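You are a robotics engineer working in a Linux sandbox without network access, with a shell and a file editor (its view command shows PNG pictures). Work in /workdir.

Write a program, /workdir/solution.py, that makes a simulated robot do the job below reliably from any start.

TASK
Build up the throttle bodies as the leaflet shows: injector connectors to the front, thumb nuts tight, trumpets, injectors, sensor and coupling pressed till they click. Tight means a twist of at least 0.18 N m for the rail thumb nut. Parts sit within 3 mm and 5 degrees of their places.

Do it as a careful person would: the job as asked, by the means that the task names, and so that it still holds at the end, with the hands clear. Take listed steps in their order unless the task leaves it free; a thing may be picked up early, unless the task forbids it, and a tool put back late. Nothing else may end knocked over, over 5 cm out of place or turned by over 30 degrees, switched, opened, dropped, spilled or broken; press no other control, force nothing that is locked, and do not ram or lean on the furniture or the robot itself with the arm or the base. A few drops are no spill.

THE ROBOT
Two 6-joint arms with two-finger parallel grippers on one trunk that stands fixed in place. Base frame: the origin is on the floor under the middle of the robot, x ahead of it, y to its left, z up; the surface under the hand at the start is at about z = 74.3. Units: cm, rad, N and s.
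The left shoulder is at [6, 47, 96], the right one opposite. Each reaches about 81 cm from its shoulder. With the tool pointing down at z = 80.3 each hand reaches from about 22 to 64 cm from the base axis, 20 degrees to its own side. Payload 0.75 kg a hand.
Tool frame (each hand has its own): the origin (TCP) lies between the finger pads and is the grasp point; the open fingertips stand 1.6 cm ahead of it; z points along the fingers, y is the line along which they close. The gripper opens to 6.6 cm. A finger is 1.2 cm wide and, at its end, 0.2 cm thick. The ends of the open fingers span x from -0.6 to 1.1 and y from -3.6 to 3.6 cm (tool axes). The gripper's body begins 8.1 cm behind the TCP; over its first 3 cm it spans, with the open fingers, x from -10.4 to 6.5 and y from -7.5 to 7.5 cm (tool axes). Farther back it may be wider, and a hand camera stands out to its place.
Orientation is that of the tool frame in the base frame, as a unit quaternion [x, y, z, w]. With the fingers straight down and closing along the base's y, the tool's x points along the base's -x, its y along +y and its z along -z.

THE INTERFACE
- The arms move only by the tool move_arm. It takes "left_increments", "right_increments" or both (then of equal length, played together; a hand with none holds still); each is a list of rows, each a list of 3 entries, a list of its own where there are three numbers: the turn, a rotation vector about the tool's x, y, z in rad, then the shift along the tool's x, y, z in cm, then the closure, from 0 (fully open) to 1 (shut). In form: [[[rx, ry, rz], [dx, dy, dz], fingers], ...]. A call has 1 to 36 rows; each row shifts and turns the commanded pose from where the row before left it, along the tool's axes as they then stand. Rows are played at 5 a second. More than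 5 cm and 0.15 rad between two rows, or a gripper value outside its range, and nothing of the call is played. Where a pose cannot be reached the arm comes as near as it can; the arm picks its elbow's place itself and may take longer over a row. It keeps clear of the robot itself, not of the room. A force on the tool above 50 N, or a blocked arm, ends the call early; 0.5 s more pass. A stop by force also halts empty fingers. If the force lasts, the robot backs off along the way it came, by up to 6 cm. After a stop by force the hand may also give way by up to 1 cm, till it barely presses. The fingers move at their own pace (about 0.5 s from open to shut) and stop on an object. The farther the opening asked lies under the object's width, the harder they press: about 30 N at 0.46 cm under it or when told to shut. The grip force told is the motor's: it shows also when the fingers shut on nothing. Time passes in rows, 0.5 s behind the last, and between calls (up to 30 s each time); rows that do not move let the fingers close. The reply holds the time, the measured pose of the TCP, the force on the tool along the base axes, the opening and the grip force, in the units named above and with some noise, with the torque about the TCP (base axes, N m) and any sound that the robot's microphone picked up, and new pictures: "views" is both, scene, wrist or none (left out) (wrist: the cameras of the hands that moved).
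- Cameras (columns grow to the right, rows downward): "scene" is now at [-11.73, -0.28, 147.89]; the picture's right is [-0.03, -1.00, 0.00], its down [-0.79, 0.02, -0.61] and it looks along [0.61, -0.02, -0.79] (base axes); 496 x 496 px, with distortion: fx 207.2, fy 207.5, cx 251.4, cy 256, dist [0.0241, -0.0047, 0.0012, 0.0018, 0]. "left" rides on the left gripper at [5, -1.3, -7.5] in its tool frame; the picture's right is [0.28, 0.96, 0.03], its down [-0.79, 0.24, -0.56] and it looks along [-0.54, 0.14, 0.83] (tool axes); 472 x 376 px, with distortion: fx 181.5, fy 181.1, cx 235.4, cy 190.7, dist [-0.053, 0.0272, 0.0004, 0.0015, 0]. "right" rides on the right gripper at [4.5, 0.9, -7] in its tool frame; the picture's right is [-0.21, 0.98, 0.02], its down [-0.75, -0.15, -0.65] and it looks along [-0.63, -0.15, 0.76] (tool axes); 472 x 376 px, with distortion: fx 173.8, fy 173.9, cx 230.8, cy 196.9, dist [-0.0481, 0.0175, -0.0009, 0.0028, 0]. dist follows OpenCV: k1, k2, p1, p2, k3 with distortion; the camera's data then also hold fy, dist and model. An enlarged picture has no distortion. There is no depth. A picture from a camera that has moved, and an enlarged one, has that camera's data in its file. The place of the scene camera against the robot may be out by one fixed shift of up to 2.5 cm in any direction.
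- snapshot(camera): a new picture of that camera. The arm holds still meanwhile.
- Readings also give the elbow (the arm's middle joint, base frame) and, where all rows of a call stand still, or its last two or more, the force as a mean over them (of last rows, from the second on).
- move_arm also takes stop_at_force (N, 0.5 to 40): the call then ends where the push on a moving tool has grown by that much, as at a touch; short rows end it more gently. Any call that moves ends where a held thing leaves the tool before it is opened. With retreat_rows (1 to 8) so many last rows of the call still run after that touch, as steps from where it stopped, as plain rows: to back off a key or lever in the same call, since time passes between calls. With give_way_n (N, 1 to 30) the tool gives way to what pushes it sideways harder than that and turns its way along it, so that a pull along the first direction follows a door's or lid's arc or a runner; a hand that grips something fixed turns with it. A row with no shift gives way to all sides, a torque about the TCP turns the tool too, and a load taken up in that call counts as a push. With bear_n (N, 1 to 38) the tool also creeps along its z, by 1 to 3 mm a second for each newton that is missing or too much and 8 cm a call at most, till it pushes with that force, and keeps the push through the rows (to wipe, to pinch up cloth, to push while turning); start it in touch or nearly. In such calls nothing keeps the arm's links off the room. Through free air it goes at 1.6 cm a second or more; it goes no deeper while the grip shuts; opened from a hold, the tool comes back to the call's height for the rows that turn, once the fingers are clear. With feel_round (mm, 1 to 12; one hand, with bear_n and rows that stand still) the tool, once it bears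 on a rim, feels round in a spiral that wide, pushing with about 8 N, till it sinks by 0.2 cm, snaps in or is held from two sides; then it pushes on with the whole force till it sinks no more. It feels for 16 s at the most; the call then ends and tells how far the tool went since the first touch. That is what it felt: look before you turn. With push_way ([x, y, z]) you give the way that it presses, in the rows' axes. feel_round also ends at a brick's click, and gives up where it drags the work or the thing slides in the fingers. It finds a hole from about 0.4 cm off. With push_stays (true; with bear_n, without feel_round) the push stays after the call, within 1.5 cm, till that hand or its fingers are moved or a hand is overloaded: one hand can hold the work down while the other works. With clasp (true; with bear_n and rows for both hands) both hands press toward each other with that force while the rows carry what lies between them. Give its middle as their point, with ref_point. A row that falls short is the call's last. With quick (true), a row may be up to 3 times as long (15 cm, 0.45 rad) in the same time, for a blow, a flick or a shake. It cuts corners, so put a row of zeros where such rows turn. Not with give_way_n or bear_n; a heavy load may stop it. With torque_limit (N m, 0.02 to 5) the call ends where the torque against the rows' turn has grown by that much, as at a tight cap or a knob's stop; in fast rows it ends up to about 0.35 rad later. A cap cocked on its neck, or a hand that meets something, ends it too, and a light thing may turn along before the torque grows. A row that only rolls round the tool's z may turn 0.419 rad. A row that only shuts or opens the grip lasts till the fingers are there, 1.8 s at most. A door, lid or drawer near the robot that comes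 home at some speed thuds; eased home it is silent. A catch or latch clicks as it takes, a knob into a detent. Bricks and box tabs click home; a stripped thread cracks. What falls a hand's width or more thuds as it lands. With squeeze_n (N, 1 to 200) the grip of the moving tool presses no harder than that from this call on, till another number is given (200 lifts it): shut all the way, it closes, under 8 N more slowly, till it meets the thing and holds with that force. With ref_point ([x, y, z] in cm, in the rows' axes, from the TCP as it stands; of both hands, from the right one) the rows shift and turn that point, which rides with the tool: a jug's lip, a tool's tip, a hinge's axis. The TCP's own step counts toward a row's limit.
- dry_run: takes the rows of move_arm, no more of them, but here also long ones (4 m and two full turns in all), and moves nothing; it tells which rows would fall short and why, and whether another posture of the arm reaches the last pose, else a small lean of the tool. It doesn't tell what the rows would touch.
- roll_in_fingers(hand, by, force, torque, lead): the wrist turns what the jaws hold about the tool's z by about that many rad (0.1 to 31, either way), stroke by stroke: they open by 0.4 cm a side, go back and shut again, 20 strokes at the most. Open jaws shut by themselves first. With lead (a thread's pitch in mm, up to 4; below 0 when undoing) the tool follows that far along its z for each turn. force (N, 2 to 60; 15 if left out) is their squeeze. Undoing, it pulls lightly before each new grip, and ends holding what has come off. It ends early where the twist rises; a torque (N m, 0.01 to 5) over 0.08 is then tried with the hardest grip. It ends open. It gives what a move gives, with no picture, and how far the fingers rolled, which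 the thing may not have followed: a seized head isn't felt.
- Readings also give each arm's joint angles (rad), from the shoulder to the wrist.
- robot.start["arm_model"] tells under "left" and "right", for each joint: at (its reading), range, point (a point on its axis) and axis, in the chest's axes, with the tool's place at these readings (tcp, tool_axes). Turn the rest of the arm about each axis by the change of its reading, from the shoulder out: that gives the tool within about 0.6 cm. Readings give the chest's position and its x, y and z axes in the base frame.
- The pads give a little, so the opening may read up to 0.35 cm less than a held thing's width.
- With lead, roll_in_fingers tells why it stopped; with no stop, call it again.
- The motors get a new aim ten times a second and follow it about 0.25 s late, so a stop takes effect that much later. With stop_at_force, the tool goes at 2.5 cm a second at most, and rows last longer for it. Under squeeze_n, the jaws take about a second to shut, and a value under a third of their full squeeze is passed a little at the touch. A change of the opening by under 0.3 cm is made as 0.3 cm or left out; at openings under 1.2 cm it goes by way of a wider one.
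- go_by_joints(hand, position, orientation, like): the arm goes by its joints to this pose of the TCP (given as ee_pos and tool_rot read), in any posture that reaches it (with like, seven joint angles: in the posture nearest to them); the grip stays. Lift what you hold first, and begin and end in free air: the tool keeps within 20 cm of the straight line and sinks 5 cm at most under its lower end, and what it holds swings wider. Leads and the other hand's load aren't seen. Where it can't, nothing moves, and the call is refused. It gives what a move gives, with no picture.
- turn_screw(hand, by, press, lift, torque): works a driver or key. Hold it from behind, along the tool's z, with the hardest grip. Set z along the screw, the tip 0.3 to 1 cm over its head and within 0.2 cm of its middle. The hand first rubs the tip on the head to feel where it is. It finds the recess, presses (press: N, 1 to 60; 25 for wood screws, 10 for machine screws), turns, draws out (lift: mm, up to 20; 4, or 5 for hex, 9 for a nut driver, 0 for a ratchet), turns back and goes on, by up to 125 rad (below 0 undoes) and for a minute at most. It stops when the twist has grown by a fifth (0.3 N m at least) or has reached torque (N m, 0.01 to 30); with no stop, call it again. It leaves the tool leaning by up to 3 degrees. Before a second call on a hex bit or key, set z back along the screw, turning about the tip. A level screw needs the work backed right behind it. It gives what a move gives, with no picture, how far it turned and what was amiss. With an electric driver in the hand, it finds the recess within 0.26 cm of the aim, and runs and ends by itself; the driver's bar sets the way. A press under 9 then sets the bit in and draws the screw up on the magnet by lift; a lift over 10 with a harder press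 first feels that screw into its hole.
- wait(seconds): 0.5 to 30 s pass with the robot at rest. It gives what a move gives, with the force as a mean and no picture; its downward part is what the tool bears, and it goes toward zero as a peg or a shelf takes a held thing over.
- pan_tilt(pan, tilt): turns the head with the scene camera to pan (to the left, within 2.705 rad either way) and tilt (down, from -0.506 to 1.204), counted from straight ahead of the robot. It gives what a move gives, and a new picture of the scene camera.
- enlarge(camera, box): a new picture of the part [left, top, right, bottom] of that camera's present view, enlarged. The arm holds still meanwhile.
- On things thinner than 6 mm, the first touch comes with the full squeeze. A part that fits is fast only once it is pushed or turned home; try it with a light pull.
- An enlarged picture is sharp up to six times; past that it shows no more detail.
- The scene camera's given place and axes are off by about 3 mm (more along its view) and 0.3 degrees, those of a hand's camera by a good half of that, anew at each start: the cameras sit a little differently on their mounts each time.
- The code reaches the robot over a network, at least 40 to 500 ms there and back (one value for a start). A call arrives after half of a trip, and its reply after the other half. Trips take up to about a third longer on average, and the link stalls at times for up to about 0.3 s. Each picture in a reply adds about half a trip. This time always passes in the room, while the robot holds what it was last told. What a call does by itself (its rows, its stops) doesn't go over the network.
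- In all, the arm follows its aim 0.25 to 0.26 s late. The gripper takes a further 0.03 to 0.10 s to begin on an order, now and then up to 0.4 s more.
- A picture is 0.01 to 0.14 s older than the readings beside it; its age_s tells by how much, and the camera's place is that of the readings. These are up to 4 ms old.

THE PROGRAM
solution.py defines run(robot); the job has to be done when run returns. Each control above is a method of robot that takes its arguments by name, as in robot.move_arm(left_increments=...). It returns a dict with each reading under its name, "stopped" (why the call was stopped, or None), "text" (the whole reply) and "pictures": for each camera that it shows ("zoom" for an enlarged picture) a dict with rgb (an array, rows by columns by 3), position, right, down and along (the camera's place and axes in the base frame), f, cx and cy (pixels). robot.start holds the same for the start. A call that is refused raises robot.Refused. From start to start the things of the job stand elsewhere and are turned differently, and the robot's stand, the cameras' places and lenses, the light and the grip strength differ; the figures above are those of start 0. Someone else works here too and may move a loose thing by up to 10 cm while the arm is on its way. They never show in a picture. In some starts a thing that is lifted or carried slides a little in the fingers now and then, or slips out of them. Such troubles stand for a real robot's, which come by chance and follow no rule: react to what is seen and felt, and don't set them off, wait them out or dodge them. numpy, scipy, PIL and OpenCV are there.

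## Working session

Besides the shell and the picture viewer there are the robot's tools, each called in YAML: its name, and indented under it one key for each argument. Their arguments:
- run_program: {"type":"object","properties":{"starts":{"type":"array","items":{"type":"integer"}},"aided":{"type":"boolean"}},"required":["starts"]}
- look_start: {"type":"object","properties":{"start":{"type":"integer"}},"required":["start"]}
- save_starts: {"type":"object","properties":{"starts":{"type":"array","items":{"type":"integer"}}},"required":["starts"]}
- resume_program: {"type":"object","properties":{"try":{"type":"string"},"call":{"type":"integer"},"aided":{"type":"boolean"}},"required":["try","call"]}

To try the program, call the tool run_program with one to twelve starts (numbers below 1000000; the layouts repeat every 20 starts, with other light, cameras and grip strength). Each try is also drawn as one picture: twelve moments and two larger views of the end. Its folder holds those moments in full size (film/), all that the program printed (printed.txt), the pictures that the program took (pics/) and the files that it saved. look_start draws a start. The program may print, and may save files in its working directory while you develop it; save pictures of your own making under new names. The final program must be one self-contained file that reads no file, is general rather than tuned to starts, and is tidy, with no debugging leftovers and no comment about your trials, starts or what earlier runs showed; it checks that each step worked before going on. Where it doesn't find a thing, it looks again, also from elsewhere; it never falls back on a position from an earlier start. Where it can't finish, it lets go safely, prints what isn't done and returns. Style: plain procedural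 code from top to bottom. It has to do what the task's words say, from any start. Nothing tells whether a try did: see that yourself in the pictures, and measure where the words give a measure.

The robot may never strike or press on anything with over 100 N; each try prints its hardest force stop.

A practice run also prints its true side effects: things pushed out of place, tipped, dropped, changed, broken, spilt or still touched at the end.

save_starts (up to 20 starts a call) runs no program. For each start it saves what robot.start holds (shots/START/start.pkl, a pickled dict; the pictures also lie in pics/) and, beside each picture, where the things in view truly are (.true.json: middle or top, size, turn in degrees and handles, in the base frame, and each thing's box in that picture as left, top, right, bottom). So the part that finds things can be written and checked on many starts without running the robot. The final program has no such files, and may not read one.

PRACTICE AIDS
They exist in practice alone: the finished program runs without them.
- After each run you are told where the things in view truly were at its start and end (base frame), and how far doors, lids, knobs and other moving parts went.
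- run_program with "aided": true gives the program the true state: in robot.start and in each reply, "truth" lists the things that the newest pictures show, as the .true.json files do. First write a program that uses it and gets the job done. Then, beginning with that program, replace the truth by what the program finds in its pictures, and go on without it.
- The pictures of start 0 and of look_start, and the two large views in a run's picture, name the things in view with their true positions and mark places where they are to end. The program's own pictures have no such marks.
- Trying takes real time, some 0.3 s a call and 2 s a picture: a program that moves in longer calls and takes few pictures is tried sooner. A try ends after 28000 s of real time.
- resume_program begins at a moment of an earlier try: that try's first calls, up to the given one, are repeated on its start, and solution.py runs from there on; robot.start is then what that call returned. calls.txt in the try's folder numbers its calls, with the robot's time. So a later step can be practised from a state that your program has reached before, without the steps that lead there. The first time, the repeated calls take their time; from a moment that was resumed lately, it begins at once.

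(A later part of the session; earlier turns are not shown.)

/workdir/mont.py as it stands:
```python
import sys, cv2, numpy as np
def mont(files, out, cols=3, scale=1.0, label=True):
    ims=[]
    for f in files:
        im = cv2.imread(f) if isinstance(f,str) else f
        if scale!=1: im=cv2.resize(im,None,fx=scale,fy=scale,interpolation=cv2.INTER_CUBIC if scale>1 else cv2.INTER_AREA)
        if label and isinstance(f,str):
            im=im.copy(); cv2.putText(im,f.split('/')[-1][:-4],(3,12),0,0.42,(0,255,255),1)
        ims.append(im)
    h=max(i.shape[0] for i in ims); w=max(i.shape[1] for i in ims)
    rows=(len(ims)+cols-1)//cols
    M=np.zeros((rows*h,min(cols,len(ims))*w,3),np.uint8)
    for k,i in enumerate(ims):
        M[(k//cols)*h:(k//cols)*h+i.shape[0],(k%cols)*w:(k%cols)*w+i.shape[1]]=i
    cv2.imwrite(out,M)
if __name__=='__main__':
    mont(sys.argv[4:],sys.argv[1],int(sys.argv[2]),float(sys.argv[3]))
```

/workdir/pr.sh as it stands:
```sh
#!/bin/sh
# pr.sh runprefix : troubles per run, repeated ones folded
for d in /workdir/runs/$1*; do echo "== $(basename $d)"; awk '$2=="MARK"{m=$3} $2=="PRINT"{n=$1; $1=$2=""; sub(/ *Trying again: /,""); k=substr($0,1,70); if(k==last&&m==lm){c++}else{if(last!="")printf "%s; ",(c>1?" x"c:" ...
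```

run_program:
  starts: [260,261,263,264,265,266,269,271,274,275,278,279]

```text
start 260: the program ran to its end; ended at 940 s after 540 calls; force stops 10, the hardest at 50 N; side effects: none; picture: runs/049_start260/film.png
truly, at the start (base frame, cm): trumpet seal ring middle [40.7, 5.3, 74.6]; trumpet seal ring middle [24.9, -37.9, 74.6]; trumpet seal ring middle [32.3, -4.1, 74.6]; fuel rail middle [56.9, 43.4, 75.9], turned 64.0 degrees; short intake trumpet middle [62.2, -26.8, 76.3], turned -129.0 degrees; green injector middle [63.2, 29.1, 77.5], turned -96.0 degrees; long intake trumpet middle [63.3, -36.7, 77.3], turned 50.0 degrees; green injector middle [62.7, 24.4, 77.5], turned -96.0 degrees; short intake trumpet middle [51.6, -32.9, 76.3], turned 64.0 degrees; green injector middle [62.2, 19.7, 77.5], turned -96.0 degrees; air pressure sensor middle [64.2, 33.8, 76.9], turned -96.0 degrees; fuel coupling middle [42.2, 16.5, 76.0], turned 89.0 degrees; rail thumb nut middle [54.9, 24.4, 75.0], turned 119.0 degrees; rail thumb nut middle [45.1, 25.2, 75.0], turned 102.0 degrees; throttle body bank middle [53.4, -1.1, 79.4], turned -125.0 degrees
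truly, at the end (base frame, cm): trumpet seal ring middle [30.6, 19.1, 74.6]; trumpet seal ring middle [24.9, -37.9, 74.6]; trumpet seal ring middle [41.0, -29.7, 74.6]; fuel rail middle [48.3, 34.3, 77.4], turned -1.0 degrees; short intake trumpet middle [62.2, -26.8, 76.3], turned -129.0 degrees; green injector middle [61.1, 43.1, 80.6], turned -135.0 degrees; long intake trumpet middle [63.3, -36.7, 77.3], turned 50.0 degrees; green injector middle [66.3, 48.6, 80.2], turned -135.0 degrees; short intake trumpet middle [51.6, -32.9, 76.3], turned 64.0 degrees; green injector middle [71.5, 54.1, 79.7], turned -133.0 degrees; air pressure sensor middle [80.3, 53.3, 79.0], turned 130.0 degrees; fuel coupling middle [42.2, 16.5, 76.0], turned 89.0 degrees; rail thumb nut middle [54.9, 24.4, 75.0], turned 119.0 degrees; rail thumb nut middle [45.1, 25.2, 75.0], turned 102.0 degrees; throttle body bank middle [69.2, 45.9, 80.4], turned -133.0 degrees
FAILED 4 rail
done 540 real 1415 cpu 69

start 261: the program ran to its end; ended at 2200 s after 1110 calls; force stops 0; side effects: none; picture: runs/049_start261/film.png
truly, at the start (base frame, cm): trumpet seal ring middle [72.9, -27.1, 73.7]; trumpet seal ring middle [30.0, 1.5, 73.7]; trumpet seal ring middle [37.7, -31.8, 73.7]; fuel rail middle [56.4, 37.5, 74.9], turned -105.0 degrees; short intake trumpet middle [54.0, -12.8, 75.3], turned 34.0 degrees; green injector middle [63.8, 38.9, 76.5], turned -95.0 degrees; long intake trumpet middle [51.2, -42.9, 76.3], turned 177.0 degrees; green injector middle [63.3, 34.3, 76.5], turned -95.0 degrees; short intake trumpet middle [54.4, -24.6, 75.3], turned 98.0 degrees; green injector middle [62.9, 29.7, 76.5], turned -95.0 degrees; air pressure sensor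 middle [64.7, 43.5, 75.9], turned -95.0 degrees; fuel coupling middle [40.5, 19.6, 75.0], turned 81.0 degrees; rail thumb nut middle [46.9, 26.4, 74.1], turned 93.0 degrees; rail thumb nut middle [49.0, 39.8, 74.1], turned 84.0 degrees; throttle body bank middle [54.5, 8.1, 78.3], turned -90.0 degrees; throttle body leaflet middle [74.4, -0.6, 86.9], turned -94.0 degrees
truly, at the end (base frame, cm): trumpet seal ring middle [33.1, -11.9, 79.6]; trumpet seal ring middle [33.0, 2.7, 79.6]; trumpet seal ring middle [33.2, -4.4, 79.6]; fuel rail middle [27.7, -4.7, 81.4], turned 91.0 degrees; short intake trumpet middle [33.0, 2.9, 82.0], turned 4.0 degrees; green injector middle [27.2, -4.6, 78.3], turned -89.0 degrees; long intake trumpet middle [33.1, -4.5, 83.1], turned -121.0 degrees; green injector middle [27.0, 2.7, 78.3], turned -88.0 degrees; short intake trumpet middle [33.3, -11.8, 82.0], turned 161.0 degrees; green injector middle [27.4, -11.9, 78.3], turned -87.0 degrees; air pressure sensor middle [33.6, 8.3, 77.7], turned 176.0 degrees; fuel coupling middle [27.7, -4.7, 83.5], turned 39.0 degrees; rail thumb nut middle [28.0, -15.8, 82.5], turned 37.0 degrees; rail thumb nut middle [27.5, 6.6, 82.5], turned -82.0 degrees
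done 1110 real 3179 cpu 112

start 263: the program ran to its end; ended at 2383 s after 1068 calls; force stops 0; side effects: none; picture: runs/049_start263/film.png
truly, at the start (base frame, cm): trumpet seal ring middle [31.4, 5.0, 73.8]; trumpet seal ring middle [29.3, -7.5, 73.8]; trumpet seal ring middle [66.0, -35.2, 73.8]; fuel rail middle [54.7, 35.8, 75.0], turned -111.0 degrees; short intake trumpet middle [52.4, -21.5, 75.4], turned -158.0 degrees; green injector middle [61.6, 36.0, 76.6], turned -96.0 degrees; long intake trumpet middle [48.9, -46.3, 76.4], turned 171.0 degrees; green injector middle [61.1, 31.4, 76.6], turned -96.0 degrees; short intake trumpet middle [49.9, -29.5, 75.4], turned 118.0 degrees; green injector middle [60.6, 26.9, 76.6], turned -96.0 degrees; air pressure sensor middle [62.7, 40.5, 76.0], turned -96.0 degrees; fuel coupling middle [31.2, 19.0, 75.1], turned 30.0 degrees; rail thumb nut middle [45.0, 31.5, 74.2], turned 94.0 degrees; rail thumb nut middle [38.5, 34.0, 74.2], turned 69.0 degrees; throttle body bank middle [50.8, 3.6, 78.4], turned -85.0 degrees; throttle body leaflet middle [77.5, -5.5, 85.8], turned -104.0 degrees
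truly, at the end (base frame, cm): trumpet seal ring middle [33.2, -5.4, 79.7]; trumpet seal ring middle [33.5, -12.4, 79.7]; fuel rail middle [27.9, -5.5, 81.5], turned 92.0 degrees; short intake trumpet middle [33.0, 2.0, 82.1], turned -128.0 degrees; green injector middle [27.1, 1.8, 78.3], turned -88.0 degrees; long intake trumpet middle [33.3, -5.2, 83.1], turned -126.0 degrees; green injector middle [27.4, -5.5, 78.3], turned -87.0 degrees; short intake trumpet middle [33.6, -12.5, 82.1], turned 180.0 degrees; green injector middle [27.7, -12.8, 78.3], turned -87.0 degrees; air pressure sensor middle [33.5, 7.4, 77.8], turned -63.0 degrees; fuel coupling middle [27.9, -5.5, 83.5], turned -2.0 degrees; rail thumb nut middle [27.4, 5.6, 82.6], turned -53.0 degrees; rail thumb nut middle [28.4, -16.6, 82.6], turned 6.0 degrees
done 1068 real 3498 cpu 90

start 264: the program ran to its end; ended at 1976 s after 1050 calls; force stops 0; side effects: none; picture: runs/049_start264/film.png
truly, at the start (base frame, cm): trumpet seal ring middle [34.6, -5.9, 74.5]; trumpet seal ring middle [63.0, -24.9, 74.5]; trumpet seal ring middle [52.6, -43.3, 74.5]; fuel rail middle [68.9, 21.7, 75.7], turned 76.0 degrees; short intake trumpet middle [52.1, -28.6, 76.1], turned 15.0 degrees; green injector middle [57.0, 27.7, 77.3], turned -89.0 degrees; long intake trumpet middle [67.1, -32.7, 77.1], turned 94.0 degrees; green injector middle [57.1, 23.1, 77.3], turned -89.0 degrees; short intake trumpet middle [54.3, -35.1, 76.1], turned 75.0 degrees; green injector middle [57.2, 18.5, 77.3], turned -89.0 degrees; air pressure sensor middle [57.4, 32.3, 76.8], turned -89.0 degrees; fuel coupling middle [35.7, 6.0, 75.8], turned 136.0 degrees; rail thumb nut middle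 [35.0, 22.7, 74.9], turned 83.0 degrees; rail thumb nut middle [35.3, 28.3, 74.9], turned 99.0 degrees; throttle body bank middle [51.2, -6.0, 79.1], turned -44.0 degrees
truly, at the end (base frame, cm): trumpet seal ring middle [32.7, 2.9, 80.4]; trumpet seal ring middle [32.6, -11.7, 80.4]; trumpet seal ring middle [32.7, -4.2, 80.4]; fuel rail middle [27.3, -4.3, 82.2], turned 89.0 degrees; short intake trumpet middle [32.5, -11.6, 82.8], turned 74.0 degrees; long intake trumpet middle [32.7, -4.3, 83.8], turned 120.0 degrees; short intake trumpet middle [32.9, 2.9, 82.8], turned 163.0 degrees; green injector middle [26.7, -11.4, 79.1], turned -90.0 degrees; air pressure sensor middle [33.8, 8.2, 78.5], turned -146.0 degrees; fuel coupling middle [27.3, -4.3, 84.2], turned 80.0 degrees; rail thumb nut middle [27.1, -15.3, 83.3], turned -56.0 degrees; rail thumb nut middle [27.6, 6.9, 83.3], turned 18.0 degrees
done 1050 real 2935 cpu 111

start 265: the program ran to its end; ended at 1046 s after 606 calls; force stops 2, the hardest at 51 N; side effects: none; picture: runs/049_start265/film.png
truly, at the start (base frame, cm): trumpet seal ring middle [61.6, -19.0, 75.1]; trumpet seal ring middle [64.2, -34.8, 75.1]; trumpet seal ring middle [26.6, -36.1, 75.1]; fuel rail middle [29.7, 32.7, 76.3], turned -99.0 degrees; short intake trumpet middle [51.1, -48.5, 76.6], turned 68.0 degrees; green injector middle [56.0, 28.0, 77.9], turned -90.0 degrees; long intake trumpet middle [53.7, -29.4, 77.7], turned 101.0 degrees; green injector middle [56.0, 23.4, 77.9], turned -90.0 degrees; short intake trumpet middle [56.7, -38.5, 76.6], turned 77.0 degrees; green injector middle [56.0, 18.9, 77.9], turned -90.0 degrees; air pressure sensor middle [56.5, 32.6,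 77.3], turned -90.0 degrees; fuel coupling middle [34.1, 12.2, 76.4], turned 98.0 degrees; rail thumb nut middle [48.7, 27.9, 75.4], turned 77.0 degrees; rail thumb nut middle [38.3, 24.7, 75.4], turned 91.0 degrees; throttle body bank middle [48.7, -5.1, 79.7], turned -126.0 degrees
truly, at the end (base frame, cm): trumpet seal ring middle [61.6, -19.0, 75.1]; trumpet seal ring middle [64.2, -34.8, 75.1]; trumpet seal ring middle [26.6, -36.1, 75.1]; fuel rail middle [29.7, 32.7, 76.3], turned -99.0 degrees; short intake trumpet middle [51.1, -48.5, 76.6], turned 68.0 degrees; green injector middle [56.0, 28.0, 77.9], turned -90.0 degrees; long intake trumpet middle [53.7, -29.4, 77.7], turned 101.0 degrees; green injector middle [56.0, 23.4, 77.9], turned -90.0 degrees; short intake trumpet middle [56.7, -38.5, 76.6], turned 77.0 degrees; green injector middle [56.0, 18.9, 77.9], turned -90.0 degrees; air pressure sensor middle [34.1, 7.4, 79.0], turned -32.0 degrees; fuel coupling middle [36.1, 18.3, 76.4], turned 98.0 degrees; rail thumb nut middle [48.7, 27.9, 75.4], turned 77.0 degrees; rail thumb nut middle [38.3, 24.7, 75.4], turned 91.0 degrees
FAILED 0 sensor
done 606 real 1398 cpu 55

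start 266: the program ran to its end; ended at 2555 s after 1109 calls; force stops 0; side effects: tb injector1 on the floor; picture: runs/049_start266/film.png
truly, at the start (base frame, cm): trumpet seal ring middle [31.0, -11.4, 75.3]; trumpet seal ring middle [54.8, -44.9, 75.3]; trumpet seal ring middle [57.2, -34.7, 75.3]; fuel rail middle [52.5, 9.9, 76.5], turned -83.0 degrees; short intake trumpet middle [52.7, -65.7, 76.8], turned 135.0 degrees; green injector middle [58.9, 10.6, 78.0], turned -96.0 degrees; long intake trumpet middle [45.2, -44.8, 77.8], turned 78.0 degrees; green injector middle [58.4, 6.2, 78.0], turned -96.0 degrees; short intake trumpet middle [52.7, -56.3, 76.8], turned 89.0 degrees; green injector middle [57.9, 1.8, 78.0], turned -96.0 degrees; air pressure sensor middle [59.9, 14.9, 77.5], turned -96.0 degrees; fuel coupling middle [32.2, -4.7, 75.8], turned -91.0 degrees; rail thumb nut middle [47.1, 9.4, 75.7], turned 78.0 degrees; rail thumb nut middle [43.7, 18.8, 75.7], turned 79.0 degrees; throttle body bank middle [48.2, -20.5, 79.8], turned -96.0 degrees
truly, at the end (base frame, cm): trumpet seal ring middle [43.0, -54.3, 75.3]; trumpet seal ring middle [54.8, -44.9, 75.3]; trumpet seal ring middle [57.2, -34.7, 75.3]; fuel rail middle [52.5, 9.9, 76.5], turned -83.0 degrees; short intake trumpet middle [52.7, -65.7, 76.8], turned 135.0 degrees; green injector middle [27.5, -11.8, 79.7], turned -91.0 degrees; long intake trumpet middle [45.2, -44.8, 77.8], turned 78.0 degrees; short intake trumpet middle [52.7, -56.3, 76.8], turned 89.0 degrees; green injector middle [27.7, -4.8, 79.7], turned -91.0 degrees; air pressure sensor middle [34.4, 7.3, 79.2], turned 140.0 degrees; fuel coupling middle [35.5, -38.5, 76.6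], turned -119.0 degrees; rail thumb nut middle [47.1, 9.4, 75.7], turned 78.0 degrees; rail thumb nut middle [43.7, 18.8, 75.7], turned 79.0 degrees
FAILED 3 injector
done 1109 real 2785 cpu 147

start 269: the program ran to its end; ended at 1995 s after 965 calls; force stops 0; side effects: none; picture: runs/049_start269/film.png
truly, at the start (base frame, cm): trumpet seal ring middle [34.9, -39.7, 74.8]; trumpet seal ring middle [71.0, -38.0, 74.8]; trumpet seal ring middle [44.9, -17.4, 74.8]; fuel rail middle [54.2, 25.3, 75.9], turned -93.0 degrees; short intake trumpet middle [58.0, -52.8, 76.3], turned 37.0 degrees; green injector middle [66.3, 25.3, 77.5], turned -94.0 degrees; long intake trumpet middle [62.3, -27.2, 77.3], turned 105.0 degrees; green injector middle [65.9, 20.9, 77.5], turned -94.0 degrees; short intake trumpet middle [58.8, -36.4, 76.3], turned 71.0 degrees; green injector middle [65.6, 16.4, 77.5], turned -94.0 degrees; air pressure sensor middle [67.1, 29.8, 77.0], turned -94.0 degrees; fuel coupling middle [39.5, 9.6, 76.0], turned 82.0 degrees; rail thumb nut middle [43.1, 24.6, 75.2], turned 135.0 degrees; rail thumb nut middle [49.3, 15.8, 75.2], turned -11.0 degrees; throttle body bank middle [57.1, -6.3, 79.3], turned -46.0 degrees
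truly, at the end (base frame, cm): trumpet seal ring middle [33.8, -3.7, 80.6]; trumpet seal ring middle [34.1, -10.6, 80.6]; trumpet seal ring middle [33.2, 3.6, 80.6]; fuel rail middle [28.4, -3.9, 82.3], turned -87.0 degrees; short intake trumpet middle [33.3, 3.4, 82.9], turned 96.0 degrees; green injector middle [28.3, -11.1, 79.2], turned -87.0 degrees; long intake trumpet middle [33.7, -3.7, 83.9], turned 136.0 degrees; green injector middle [27.9, -4.0, 79.2], turned -85.0 degrees; short intake trumpet middle [34.0, -10.8, 82.9], turned 129.0 degrees; green injector middle [27.6, 3.1, 79.2], turned -86.0 degrees; air pressure sensor middle [33.8, 8.7, 78.7], turned -151.0 degrees; fuel coupling middle [28.4, -3.9, 84.3], turned 55.0 degrees; rail thumb nut middle [27.9, 6.9, 83.4], turned 5.0 degrees; rail thumb nut middle [29.0, -14.8, 83.4], turned -64.0 degrees
done 965 real 2888 cpu 108

start 271: the program ran to its end; ended at 1924 s after 895 calls; force stops 0; side effects: none; picture: runs/049_start271/film.png
truly, at the start (base frame, cm): trumpet seal ring middle [40.4, -21.1, 73.6]; trumpet seal ring middle [64.4, -48.3, 73.6]; trumpet seal ring middle [70.4, -25.7, 73.6]; fuel rail middle [38.4, 16.6, 74.8], turned -73.0 degrees; short intake trumpet middle [45.1, -54.6, 75.2], turned 51.0 degrees; green injector middle [58.9, 26.0, 76.4], turned -90.0 degrees; long intake trumpet middle [61.1, -28.9, 76.2], turned -48.0 degrees; green injector middle [58.8, 21.6, 76.4], turned -90.0 degrees; short intake trumpet middle [54.9, -42.9, 75.2], turned 100.0 degrees; green injector middle [58.8, 17.2, 76.4], turned -90.0 degrees; air pressure sensor middle [59.4, 30.5, 75.8], turned -90.0 degrees; fuel coupling middle [44.2, 15.3, 74.9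], turned 95.0 degrees; rail thumb nut middle [53.9, 23.4, 74.0], turned 108.0 degrees; rail thumb nut middle [50.5, 29.2, 74.0], turned 52.0 degrees; throttle body bank middle [52.1, -6.3, 78.1], turned -91.0 degrees
truly, at the end (base frame, cm): trumpet seal ring middle [43.3, -30.4, 73.6]; trumpet seal ring middle [64.4, -48.3, 73.6]; trumpet seal ring middle [70.4, -25.7, 73.6]; fuel rail middle [25.1, -3.2, 81.1], turned -83.0 degrees; short intake trumpet middle [45.1, -54.6, 75.2], turned 51.0 degrees; green injector middle [25.5, -10.2, 78.0], turned -81.0 degrees; long intake trumpet middle [61.1, -28.9, 76.2], turned -48.0 degrees; green injector middle [24.6, -3.2, 78.0], turned -81.0 degrees; short intake trumpet middle [54.9, -42.9, 75.2], turned 100.0 degrees; green injector middle [23.8, 3.8, 78.0], turned -82.0 degrees; air pressure sensor middle [29.5, 9.7, 77.5], turned -144.0 degrees; fuel coupling middle [44.2, 15.3, 74.9], turned 95.0 degrees; rail thumb nut middle [53.9, 23.4, 74.0], turned 108.0 degrees; rail thumb nut middle [50.5, 29.2, 74.0], turned 52.0 degrees
FAILED 4 rail
done 895 real 2324 cpu 99

start 274: the program ran to its end; ended at 2586 s after 1426 calls; force stops 1, the hardest at 50 N; side effects: none; picture: runs/049_start274/film.png
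truly, at the start (base frame, cm): trumpet seal ring middle [34.0, -19.8, 74.0]; trumpet seal ring middle [62.2, -51.9, 74.0]; trumpet seal ring middle [73.7, -43.1, 74.0]; fuel rail middle [54.3, 26.8, 75.2], turned -90.0 degrees; short intake trumpet middle [52.5, -53.2, 75.6], turned 90.0 degrees; green injector middle [62.9, 22.9, 76.8], turned -89.0 degrees; long intake trumpet middle [62.2, -43.7, 76.7], turned -17.0 degrees; green injector middle [62.9, 18.2, 76.8], turned -89.0 degrees; short intake trumpet middle [56.3, -34.1, 75.6], turned 106.0 degrees; green injector middle [63.0, 13.5, 76.8], turned -89.0 degrees; air pressure sensor middle [63.4, 27.6, 76.3], turned -89.0 degrees; fuel coupling middle [42.0, 4.2, 75.3], turned 91.0 degrees; rail thumb nut middle [38.0, 15.9, 74.3], turned 53.0 degrees; rail thumb nut middle [38.5, 22.7, 74.3], turned 81.0 degrees; throttle body bank middle [57.3, -10.5, 78.7], turned -100.0 degrees
truly, at the end (base frame, cm): trumpet seal ring middle [32.4, 1.5, 80.0]; trumpet seal ring middle [32.2, -5.8, 80.0]; trumpet seal ring middle [32.1, -13.4, 80.0]; fuel rail middle [26.6, -5.9, 81.8], turned -91.0 degrees; short intake trumpet middle [32.3, 1.4, 82.5], turned -172.0 degrees; green injector middle [26.0, -13.4, 78.6], turned -89.0 degrees; long intake trumpet middle [32.1, -6.0, 83.5], turned 12.0 degrees; green injector middle [26.1, -5.9, 78.6], turned -92.0 degrees; short intake trumpet middle [32.0, -13.5, 82.5], turned 170.0 degrees; green injector middle [26.3, 1.6, 78.6], turned -93.0 degrees; air pressure sensor middle [33.2, 6.9, 78.0], turned 152.0 degrees; fuel coupling middle [26.6, -5.9, 83.9], turned 60.0 degrees; rail thumb nut middle [26.4, -17.3, 83.0], turned -129.0 degrees; rail thumb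 nut middle [26.9, 5.5, 83.0], turned 170.0 degrees
done 1426 real 3891 cpu 100

start 275: the program ran to its end; ended at 1891 s after 988 calls; force stops 0; side effects: none; picture: runs/049_start275/film.png
truly, at the start (base frame, cm): trumpet seal ring middle [30.8, -3.3, 74.6]; trumpet seal ring middle [54.2, -26.4, 74.6]; trumpet seal ring middle [52.7, -47.2, 74.6]; fuel rail middle [59.9, 11.9, 75.8], turned -80.0 degrees; short intake trumpet middle [65.6, -38.4, 76.1], turned 103.0 degrees; green injector middle [52.8, 37.8, 77.4], turned -84.0 degrees; long intake trumpet middle [64.6, -26.0, 77.2], turned 95.0 degrees; green injector middle [53.3, 33.4, 77.4], turned -84.0 degrees; short intake trumpet middle [50.7, -18.2, 76.1], turned 111.0 degrees; green injector middle [53.8, 28.9, 77.4], turned -84.0 degrees; air pressure sensor middle [52.9, 42.3, 76.8], turned -84.0 degrees; fuel coupling middle [33.0, 26.6, 75.9], turned 76.0 degrees; rail thumb nut middle [44.5, 28.3, 75.0], turned -133.0 degrees; rail thumb nut middle [33.0, 40.4, 75.0], turned 114.0 degrees; throttle body bank middle [49.3, 5.2, 79.1], turned -64.0 degrees
truly, at the end (base frame, cm): trumpet seal ring middle [32.4, 3.7, 80.4]; trumpet seal ring middle [33.1, -10.7, 80.4]; trumpet seal ring middle [32.8, -3.2, 80.4]; fuel rail middle [27.5, -3.6, 82.1], turned -88.0 degrees; short intake trumpet middle [33.1, -10.5, 82.7], turned 165.0 degrees; green injector middle [26.8, 3.5, 79.0], turned -89.0 degrees; long intake trumpet middle [32.8, -3.4, 83.7], turned 123.0 degrees; green injector middle [27.1, -3.6, 79.0], turned -87.0 degrees; short intake trumpet middle [32.6, 3.7, 82.7], turned 143.0 degrees; green injector middle [27.3, -10.7, 79.0], turned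 -86.0 degrees; air pressure sensor middle [33.2, 9.0, 78.5], turned -113.0 degrees; fuel coupling middle [27.5, -3.6, 84.1], turned 18.0 degrees; rail thumb nut middle [28.0, -14.4, 83.2], turned 82.0 degrees; rail thumb nut middle [27.2, 7.3, 83.2], turned 7.0 degrees
done 988 real 2772 cpu 114

start 278: the program ran to its end; ended at 1001 s after 650 calls; force stops 0; side effects: tb bank was left turned round; picture: runs/049_start278/film.png
truly, at the start (base frame, cm): trumpet seal ring middle [36.2, -4.8, 73.6]; trumpet seal ring middle [31.4, -38.0, 73.6]; trumpet seal ring middle [68.7, -22.9, 73.6]; fuel rail middle [32.9, 37.2, 74.8], turned -180.0 degrees; short intake trumpet middle [59.7, -36.3, 75.2], turned 104.0 degrees; green injector middle [54.9, 27.4, 76.5], turned -84.0 degrees; long intake trumpet middle [56.3, -51.1, 76.3], turned 95.0 degrees; green injector middle [55.4, 22.6, 76.5], turned -84.0 degrees; short intake trumpet middle [54.6, -28.5, 75.2], turned -63.0 degrees; green injector middle [55.9, 17.8, 76.5], turned -84.0 degrees; air pressure sensor middle [55.0, 32.2, 75.9], turned -84.0 degrees; fuel coupling middle [40.7, 29.9, 74.1], turned 44.0 degrees; rail thumb nut middle [34.6, 15.2, 74.0], turned 48.0 degrees; rail thumb nut middle [44.6, 13.6, 74.0], turned 116.0 degrees; throttle body bank middle [52.6, -5.7, 78.4], turned -61.0 degrees
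truly, at the end (base frame, cm): trumpet seal ring middle [44.0, -31.4, 73.6]; trumpet seal ring middle [31.4, -38.0, 73.6]; trumpet seal ring middle [68.7, -22.9, 73.6]; fuel rail middle [44.1, -60.4, 74.8], turned 66.0 degrees; short intake trumpet middle [59.7, -36.3, 75.2], turned 104.0 degrees; green injector middle [42.8, 2.5, 78.3], turned -165.0 degrees; long intake trumpet middle [56.3, -51.1, 76.3], turned 95.0 degrees; green injector middle [35.4, 0.6, 78.3], turned -167.0 degrees; short intake trumpet middle [54.6, -28.5, 75.2], turned -63.0 degrees; green injector middle [28.0, -1.3, 78.3], turned -165.0 degrees; air pressure sensor middle [49.9, -2.8, 77.7], turned 50.0 degrees; fuel coupling middle [40.7, 29.9, 74.1], turned 44.0 degrees; rail thumb nut middle [35.6, 21.3, 74.0], turned 48.0 degrees; rail thumb nut middle [44.6, 13.6, 74.0], turned 116.0 degrees
FAILED 4 rail
done 650 real 1443 cpu 105

start 279: the program ran to its end; ended at 1742 s after 936 calls; force stops 0; side effects: none; picture: runs/049_start279/film.png
truly, at the start (base frame, cm): trumpet seal ring middle [38.2, 3.2, 74.2]; trumpet seal ring middle [25.1, -23.7, 74.2]; trumpet seal ring middle [52.4, -43.6, 74.2]; fuel rail middle [44.5, 45.9, 75.4], turned 8.0 degrees; short intake trumpet middle [62.1, -50.0, 75.8], turned -93.0 degrees; green injector middle [55.6, 31.0, 77.1], turned -88.0 degrees; long intake trumpet middle [52.2, -26.9, 76.9], turned 14.0 degrees; green injector middle [55.7, 26.2, 77.1], turned -88.0 degrees; short intake trumpet middle [49.9, -36.4, 75.8], turned 93.0 degrees; green injector middle [55.9, 21.5, 77.1], turned -88.0 degrees; air pressure sensor middle [55.2, 38.5, 76.5], turned -86.0 degrees; fuel coupling middle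 [35.9, 19.2, 74.7], turned 78.0 degrees; rail thumb nut middle [42.7, 22.7, 74.6], turned 105.0 degrees; rail thumb nut middle [49.7, 23.7, 74.6], turned 136.0 degrees; throttle body bank middle [48.8, -1.3, 79.0], turned -107.0 degrees
truly, at the end (base frame, cm): trumpet seal ring middle [33.4, -4.6, 80.3]; trumpet seal ring middle [33.3, 3.1, 80.3]; trumpet seal ring middle [33.2, -11.9, 80.3]; fuel rail middle [27.7, -4.4, 82.1], turned -91.0 degrees; short intake trumpet middle [33.4, 3.1, 82.8], turned -35.0 degrees; green injector middle [27.3, 3.2, 78.9], turned -90.0 degrees; long intake trumpet middle [33.3, -4.5, 83.9], turned 43.0 degrees; green injector middle [27.2, -4.4, 78.9], turned -91.0 degrees; short intake trumpet middle [33.1, -12.0, 82.8], turned -179.0 degrees; green injector middle [27.0, -11.9, 78.9], turned -91.0 degrees; air pressure sensor middle [34.3, 8.6, 78.3], turned -88.0 degrees; fuel coupling middle [27.7, -4.4, 84.2], turned 30.0 degrees; rail thumb nut middle [27.5, -15.9, 83.3], turned -160.0 degrees; rail thumb nut middle [27.9, 7.1, 83.3], turned -116.0 degrees
done 936 real 2531 cpu 86
```

```bash
cd /workdir && ./pr.sh 049 700; cat dv.py | head -120; cat tr.sh
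```

```text
== 049_start260
[3]440 a move was stopped: stopped in row 5 (left hand): the arm was blocked;; [3]446 a move was stopped: stopped in row 12 (left hand): the arm was blocked; [3]453 a move was stopped: stopped in row 6 (left hand): the force on the too; [3]459 a move was stopped: stopped in row 9 (left hand): the arm was blocked;; [3]465 a move was stopped: stopped in row 8 (left hand): the force on the too; [3]471 a move was stopped: stopped in row 9 (left hand): the force on the too; [3]477 a move was stopped: stopped in row 7 (left hand): the force on the too; [3]483 a move was stopped: stopped in row 9 (left hand): the force on the too; [3]489 a move was stopped: stopped in row 9 (left hand): the arm was
== 049_start261
[3]486 a move was stopped: stopped in row 7 (left hand): the held thing left ; [3]523 a move was stopped: stopped in row 9 (left hand): the held thing left 
== 049_start263
[3]480 a move was stopped: stopped in row 9 (right hand): the arm was blocked
== 049_start264
== 049_start265
[-1]429 a move was stopped: stopped in row 3 (left hand): the force on the too x2
== 049_start266
[1]380 the injector has swung in the fingers x2; [2]555 no injector is to be found x14
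== 049_start269
== 049_start271
[3]548 the rail does not lie as it did x9; [3]725 a move was stopped: stopped in row 9 (left hand): the arm was blocked;; [3]728   While recovering: a move was stopped: stopped in row 9 (left hand): ; [3]852 a move was stopped: stopped in row 5 (left hand): the arm was blocked;
== 049_start274
[0]308 the injector has swung in the fingers; [10]1155 a move was stopped: stopped in row 3 (right hand): the force on the to
== 049_start275
[4]479 the nut does not lie as it did
== 049_start278
[3]470 the rail does not lie as it did x2; [3]516 the bank is not where it was; [3]532 the bank cannot be drawn nearer x10
== 049_start279
"""dev helpers: logging robot wrapper, drawing, truth"""
import os; os.environ['OMP_NUM_THREADS']='1'
import lib, pickle, time, re, copy
from lib import *
from mont import mont
cv2.setNumThreads(1)
np.set_printoptions(suppress=True,precision=2,linewidth=200)
NAMES={'throttle body bank':'bank','air pressure sensor':'sensor','green injector':'injector','fuel rail':'rail','rail thumb nut':'nut','fuel coupling':'coupling','trumpet seal ring':'ring','short intake trumpet':'short trumpet','long intake trumpet':'long trumpet'}
def start_no(): return int(re.search(r'start(\d+)',os.getcwd()).group(1))
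def draw(pic,items,up=2,spacing=3):
    im=cv2.resize(pic.rgb[:,:,::-1],None,fx=up,fy=up,interpolation=cv2.INTER_CUBIC)
    for it,(shape,pose) in enumerate(items):
        for u,v in (edge_samples(pic,shape,pose,spacing)[1]+.5)*up-.5: cv2.circle(im,(int(round(u*8)),int(round(v*8))),4,[(0,255,0),(255,0,255),(255,255,0)][it%3],-1,cv2.LINE_AA,3)
    return im
def slim(p): return Record(**{**vars(p),'maps':{},'screens':[]})
def state(): return copy.deepcopy({k:v for k,v in vars(job).items() if k not in('robot','shapes')})
def restore(st,robot=None):
    vars(job).clear(); vars(job).update(copy.deepcopy(st),shapes={},robot=robot)
def true_pose_of(t,scale):
    k=NAMES[t['name']]; c=np.array(t['centre'],float); old=job.scale; job.scale=scale; sh=shape_of(k); job.scale=old
    return shift(*c)@turn(z=t.get('yaw',0)*DEG)@shift(*-sh.centre)
LOG=dict(pics=[],states={},n=0,ims=[])
class Spy:
    def __init__(s,r,n0=0): s.r=r; s.start=r.start; s.Refused=r.Refused; LOG['n']=n0; s.truth=None
    def __getattr__(s,k):
        def f(**kw):
            LOG['n']+=1; r=getattr(s.r,k)(**kw)
            if r.get('truth'): s.truth=r['truth']
            ex={a:b for a,b in r.items() if a not in KEYS and not re.match('(left|right)_|.*allow|.*times; it',a)}
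            if ex or r.get('stopped'): note('EVENT',k,ex,r.get('stopped') or '')
            return r
        return f
KEYS={'stopped','text','t','pictures','truth','chest position','chest axes','head pan, tilt'}
def callers(n=3):
    import traceback
    return [f.name for f in traceback.extract_stack() if f.filename.endswith('lib.py') and f.name not in('command','follow','persist','build','<genexpr>','<listcomp>','<lambda>')][-n:]
def note(*a):
    TRACE.write(f"{LOG['n']} "+' '.join(map(str,a))+'\n'); TRACE.flush()
def spy_track():
    t0=lib.match
    def t(pic,kind,guesses,*a,**k):
        p,q=t0(pic,kind,guesses,*a,**k); sh=shape_of(kind); c=apply(guesses[0],sh.centre); who=(callers(1) or ['-'])[0]
        if who=='still_there' and q>SURE or who=='identify' and q<SURE-.05: return p,q
        if who=='identify': note('SEE',who,kind,apply(p,sh.centre).round(1),'up',p[2,2].round(1),'q',np.round(q,2)); return p,q
        note('SEE',who,pic.camera[0],kind,step_of(p@inverse(guesses[0]),c)*[1,1,1,57.3,57.3,57.3],'q',np.round(q,2))
        if who=='inspect': P=inverse(job.bank.pose)@p; note('SITS',kind,P[:3,3],np.degrees(P[:2,2]).round(1),np.degrees(bearing(P[:,0])).round(1))
        rec=Record(n=LOG['n'],pic=slim(pic),kind=kind,guesses=guesses,pose=p,gap=finger_gap(pic.camera) if pic.camera in HANDS else 0,tool=tool_pose(pic.camera) if pic.camera in HANDS else None,things=[(x.kind,x.pose) for x in job.things if any(x.pose is b for a_,b in pic.screens)],args=(a,k),scale=job.scale,greys=job.greys,who=who,q=q)
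        pickle.dump(rec,open(f"m{LOG['n']:04d}.pkl",'wb'))
        im=draw(pic,[(sh,p)],1,7); cv2.imwrite(f"v{LOG['n']:04d}.jpg",im if pic.camera=='scene' else im[::-1,::-1]); return p,q
    lib.match=t
def mark(name): LOG['states'][name]=(LOG['n'],state()); note('MARK',name); dump()
def dump(): pickle.dump(LOG,open('log.pkl','wb'))
def status(h,ref=None,tag=''):
    a=job.arms[h]; P=tool_pose(h)@inverse(a.grasp)
    print(tag,LOG['n'],step_of(P@inverse(ref),ref[:3,3])*[1,1,1,57.3,57.3,57.3],'F',np.round(job.reply.get(h+'_mean force',job.reply[h+'_contact_force'])),'gap',finger_gap(h),((a.aim-read_joints(h))*1000).round())
def from_truth(o):
    b=o['bank']; G=job.bank.pose@inverse(true_pose_of(b,job.scale)); job.bank.seat=np.eye(4); job.things=[job.bank]
    for t in o['truth']:
        k=NAMES.get(t['name'])
        if k and k!='bank':
            P=true_pose_of(t,job.scale)
            if t.get('tilt',0)>60: P=P@shift(z=1.7)@turn(y=np.pi/2)@shift(z=-1.7)
            job.things.append(Record(kind=k,pose=G@P,seat=None))
    R=[t.pose for t in job.things if t.kind in('sensor','injector')]
    job.things.append(Record(kind='rack',pose=frame(R[0][:3,:3],np.mean([r[:3,3] for r in R],0)-[0,0,.6]),seat=None))
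def of(k): return [t for t in job.things if t.kind==k]
def spy_moves(names=('creep',),full=False):
    p0=lib.play
    def p(rows,**k):
        try: p0(rows,**k)
        finally:
            import traceback
            fn=callers()
            for h in rows:
                a=job.arms[h]; P=tool_pose(h)@inverse(a.grasp) if a.load else tool_pose(h)@shift(*FINGERTIP)
                if job.bank: P=inverse(job.bank.pose)@P
                LOG.setdefault('q',[]).append((LOG['n'],h,fn[-3:],a.aim.copy(),read_joints(h),np.r_[job.reply.get(h+'_mean force',job.reply[h+'_contact_force']),job.reply[h+'_torque']]))
                tilt=np.degrees(np.arcsin(np.clip(P[:2,2],-1,1)))
                TRACE.write(f"{LOG['n']} t{job.reply['t']:.0f} {'>'.join(fn[-3:])} {h[0]} {a.load.kind if a.load else '-'} p{P[:3,3]} tilt{tilt.round(1)} yaw{np.degrees(bearing(P[:,0])):.1f} F{np.round(job.reply.get(h+'_mean force',job.reply[h+'_contact_force'])).astype(int)} gap{finger_gap(h)} g{job.reply[h+'_gripper_force']} T{job.reply[h+'_torque'][2]} {job.reply.get('heard') or ''}\n"); TRACE.flush()
    lib.play=p
    global TRACE; TRACE=open('trace.txt','w'); lib.print=lambda *a:note('PRINT',*a)
def resume(robot,run,name):
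    n,st=pickle.load(open(f'/workdir/runs/{run}/log.pkl','rb'))['states'][name]; robot=Spy(robot,n); restore(st,robot); job.reply={**job.reply,**robot.start}; spy_track(); spy_moves(); return robot
def whole(robot,first=-2,last=99):
    t0=time.time()
    if first<-1:
        spy_track(); spy_moves(); robot=Spy(robot); lib.set_up(robot); lib.persist(lib.prepare,rounds=3); mark('-2')
    if first<0:
        if not lib.persist(lib.bring_bank): print('BANK FAILED'); last=-1
        mark('-1')
    for k,(kind,place) in enumerate(STEPS):
        if first<=k<=last:
            ok=lib.build(kind,place); mark(str(k))
            if not ok: print('FAILED',k,kind); break
    lib.persist(lib.stand_back,rounds=3)
    print('done',LOG['n'],'real',round(time.time()-t0),'cpu',round(time.process_time()))
#!/bin/sh
# tr.sh run from to [grep -v pattern]
awk -v a=$2 -v b=$3 '$1>=a && $1<=b' /workdir/runs/$1/trace.txt | grep -Ev "${4:-XXXX}" | sed -E 's/bring_part>//;s/settle>creep/sc/;s/ t[0-9]+ / /;s/\[ +/[/g;s/ +/ /g;s/ \]/]/g;s/tilt//;s/set_fingers/sf/;s/lower>creep/lo/;s/mount>//' | cut -c1-140
```

```bash
cd /workdir && grep -n "MARK" runs/049_start260/trace.txt | cut -c1-30 | tr '\n' ' '; echo; ./tr.sh 049_start260 400 446 'sc ' | cut -c1-135 | tail -48
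```

```text
22:56 MARK -2 127:199 MARK -1 159:231 MARK 0 210:284 MARK 1 266:341 MARK 2 322:399 MARK 3 499:524 MARK 4 
401 survey>park>travel r - p[52.47 8.74 24.58] [-0.5 0.3] yaw-109.6 F[1 0 4] gap5.54 g0.0 T0.01 
404 SEE bank_in s bank [0.63 -0.01 0.02 0. 0.01 -0.28] q 0.66
405 pick>grip>travel l - p[-46.6 22.94 5.69] [-0.5 0.7] yaw-24.3 F[2 0 3] gap4.54 g0.0 T-0.01 
406 SEE see_loose l rail [-1.32 0.67 -0.16 -0.08 0.14 0.05] q 0.7
406 SEE see_loose l rail [0.05 0.23 -0.24 0.13 0.11 0.04] q 0.75
407 grip>sc l - p[-47.44 21.69 3.16] [-0. -3.2] yaw-24.2 F[0 -1 1] gap3.25 g0.0 T0.01 
408 grip>sc l - p[-47.54 21.5 1.65] [-0.1 -3.9] yaw-24.2 F[-3 0 2] gap3.25 g0.0 T0.0 
409 grip>sc l - p[-47.54 21.7 1.45] [-0.1 -3.5] yaw-24.7 F[-5 0 3] gap3.25 g0.0 T0.04 
410 grip>sc l - p[-47.7 21.87 0.26] [-0.3 -3.] yaw-24.6 F[-1 0 2] gap3.25 g0.1 T0.01 
411 pick>grip>sf l - p[-47.69 21.99 0.23] [-0.3 -2.7] yaw-24.5 F[3 0 5] gap1.94 g33.0 T0.04 
412 pick>creep l rail p[-49.69 22.38 3.79] [0.4 0.7] yaw-24.1 F[6 0 -5] gap1.94 g33.2 T0.04 
413 SEE see_load l rail [-0.05 0.11 -0.04 0.71 1.28 -0.14] q 0.87
415 insert>travel l rail p[0.07 -3.52 11.87] [-1.6 -1.] yaw179.8 F[1 -2 1] gap1.94 g33.3 T0.02 
416 SEE see_bank l bank [-0.46 -0.83 0.17 0.39 0.83 0.44] q 0.63
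417 SEE see_load l rail [-0.02 -0.03 0.08 -0.16 -0.75 -0.02] q 0.85
418 SEE see_rail s bank [0.58 0.69 0.05 -0.02 -0.01 -0.56] q 0.57
420 insert>glide l rail p[-0.03 -3.51 12.18] [-1.9 -0.7] yaw-179.9 F[-6 13 -3] gap1.94 g33.1 T-0.02 
421 SEE see_bank l bank [0.08 -0.07 0.18 0.35 0.79 0.] q 0.68
422 SEE see_load l rail [-0.04 -0.35 0.01 0.96 -1.02 0.04] q 0.9
423 SEE see_rail s bank [0.49 0.81 0.17 0.01 -0.02 -0.45] q 0.58
425 seek>sc l rail p[0. -3.61 10.91] [-0.8 -0.6] yaw-179.7 F[-4 8 -1] gap1.94 g33.7 T-0.05 
426 seek>sc l rail p[-0.12 -3.45 10.74] [-0.7 -0.4] yaw179.8 F[-5 12 -2] gap1.94 g33.6 T0.01 
427 seek>sc l rail p[0.09 -3.23 10.74] [-1.3 -0.6] yaw180.0 F[-3 7 -1] gap1.94 g33.4 T-0.02 
428 seek>sc l rail p[0.05 -3.31 10.73] [-1.3 -0.] yaw-179.8 F[-3 5 -2] gap1.94 g33.1 T0.03 
429 seek>lo l rail p[-0.11 -3.34 10.41] [-0.7 -0.1] yaw-179.8 F[-6 13 -3] gap1.94 g32.8 T-0.01 
430 seek>lo l rail p[-0.17 -3.15 10.05] [-0.5 -0.2] yaw-179.9 F[-5 12 -2] gap1.94 g33.4 T-0.02 
431 seek>lo l rail p[-0. -3.27 9.87] [-0.5 -0.5] yaw179.9 F[-4 10 0] gap1.92 g33.4 T-0.06 
432 seek>lo l rail p[0.04 -3.25 9.86] [-0.6 -0.6] yaw180.0 F[0 2 5] gap1.92 g32.4 T-0.08 
433 seek>lo l rail p[0.03 -3.25 9.6] [-0.4 -0.6] yaw-179.9 F[-1 3 5] gap1.92 g32.8 T-0.05 
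434 seek>lo l rail p[0.03 -3.26 9.6] [-0.6 -0.2] yaw-179.8 F[2 1 7] gap1.92 g32.9 T-0.03 
435 seek>lo l rail p[-0.08 -3.3 9.11] [-0.2 0.3] yaw-179.7 F[-2 6 7] gap1.92 g33.2 T-0.05 
436 seek>lo l rail p[-0.06 -3.31 9.11] [-0.2 0.3] yaw-179.7 F[-4 15 7] gap1.92 g32.8 T0.08 
437 seek>lo l rail p[-0.05 -3.31 9.11] [-0.2 0.3] yaw-179.7 F[-3 9 13] gap1.92 g32.9 T0.05 
438 insert>seek l rail p[-0.11 -3.43 9.17] [-0.2 0.7] yaw-179.2 F[9 -18 -10] gap1.92 g33.2 T0.24 
439 seek>sc l rail p[-0.41 -3.79 9.18] [1. 0.6] yaw-179.9 F[6 -14 -13] gap1.92 g32.5 T0.28 
440 EVENT move_arm {'stops so far': 1, 'stopped in row 5 (left hand)': 'the arm was blocked; the commanded pose is now the measured one
440 seek>sc l rail p[-0.39 -3.69 9.1] [0.7 0.2] yaw179.3 F[-2 4 -2] gap1.92 g33.1 T0.05 
440 PRINT Trying again: a move was stopped: stopped in row 5 (left hand): the arm was blocked; the commanded pose is now the measured o
441 EVENT move_arm {'stops so far': 1} 
441 recover>relax l rail p[-0.41 -3.67 9.13] [0.8 0.2] yaw179.3 F[-4 6 -12] gap1.92 g33.2 T0.06 
442 SEE see_load l rail [-0.02 -0.27 -0.15 5.28 -0.45 0.59] q 0.89
443 EVENT move_arm {'stops so far': 1} 
443 recover>glide l rail p[-0.98 -3.92 12.56] [8.9 1.3] yaw-178.8 F[8 -16 -17] gap2.04 g32.8 T0.32 
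444 EVENT go_by_joints {'stops so far': 1} 
445 EVENT go_by_joints {'stops so far': 1} 
446 EVENT move_arm {'stops so far': 2, 'stopped in row 12 (left hand)': 'the arm was blocked; the commanded pose is now the measured on
446 survey>park>travel l rail p[-3.24 -4.83 22.04] [13.2 3.5] yaw-178.1 F[-5 12 -5] gap1.96 g33.1 T-0.01 
446 PRINT Trying again: a move was stopped: stopped in row 12 (left hand): the arm was blocked; the commanded pose is now the measured 
```

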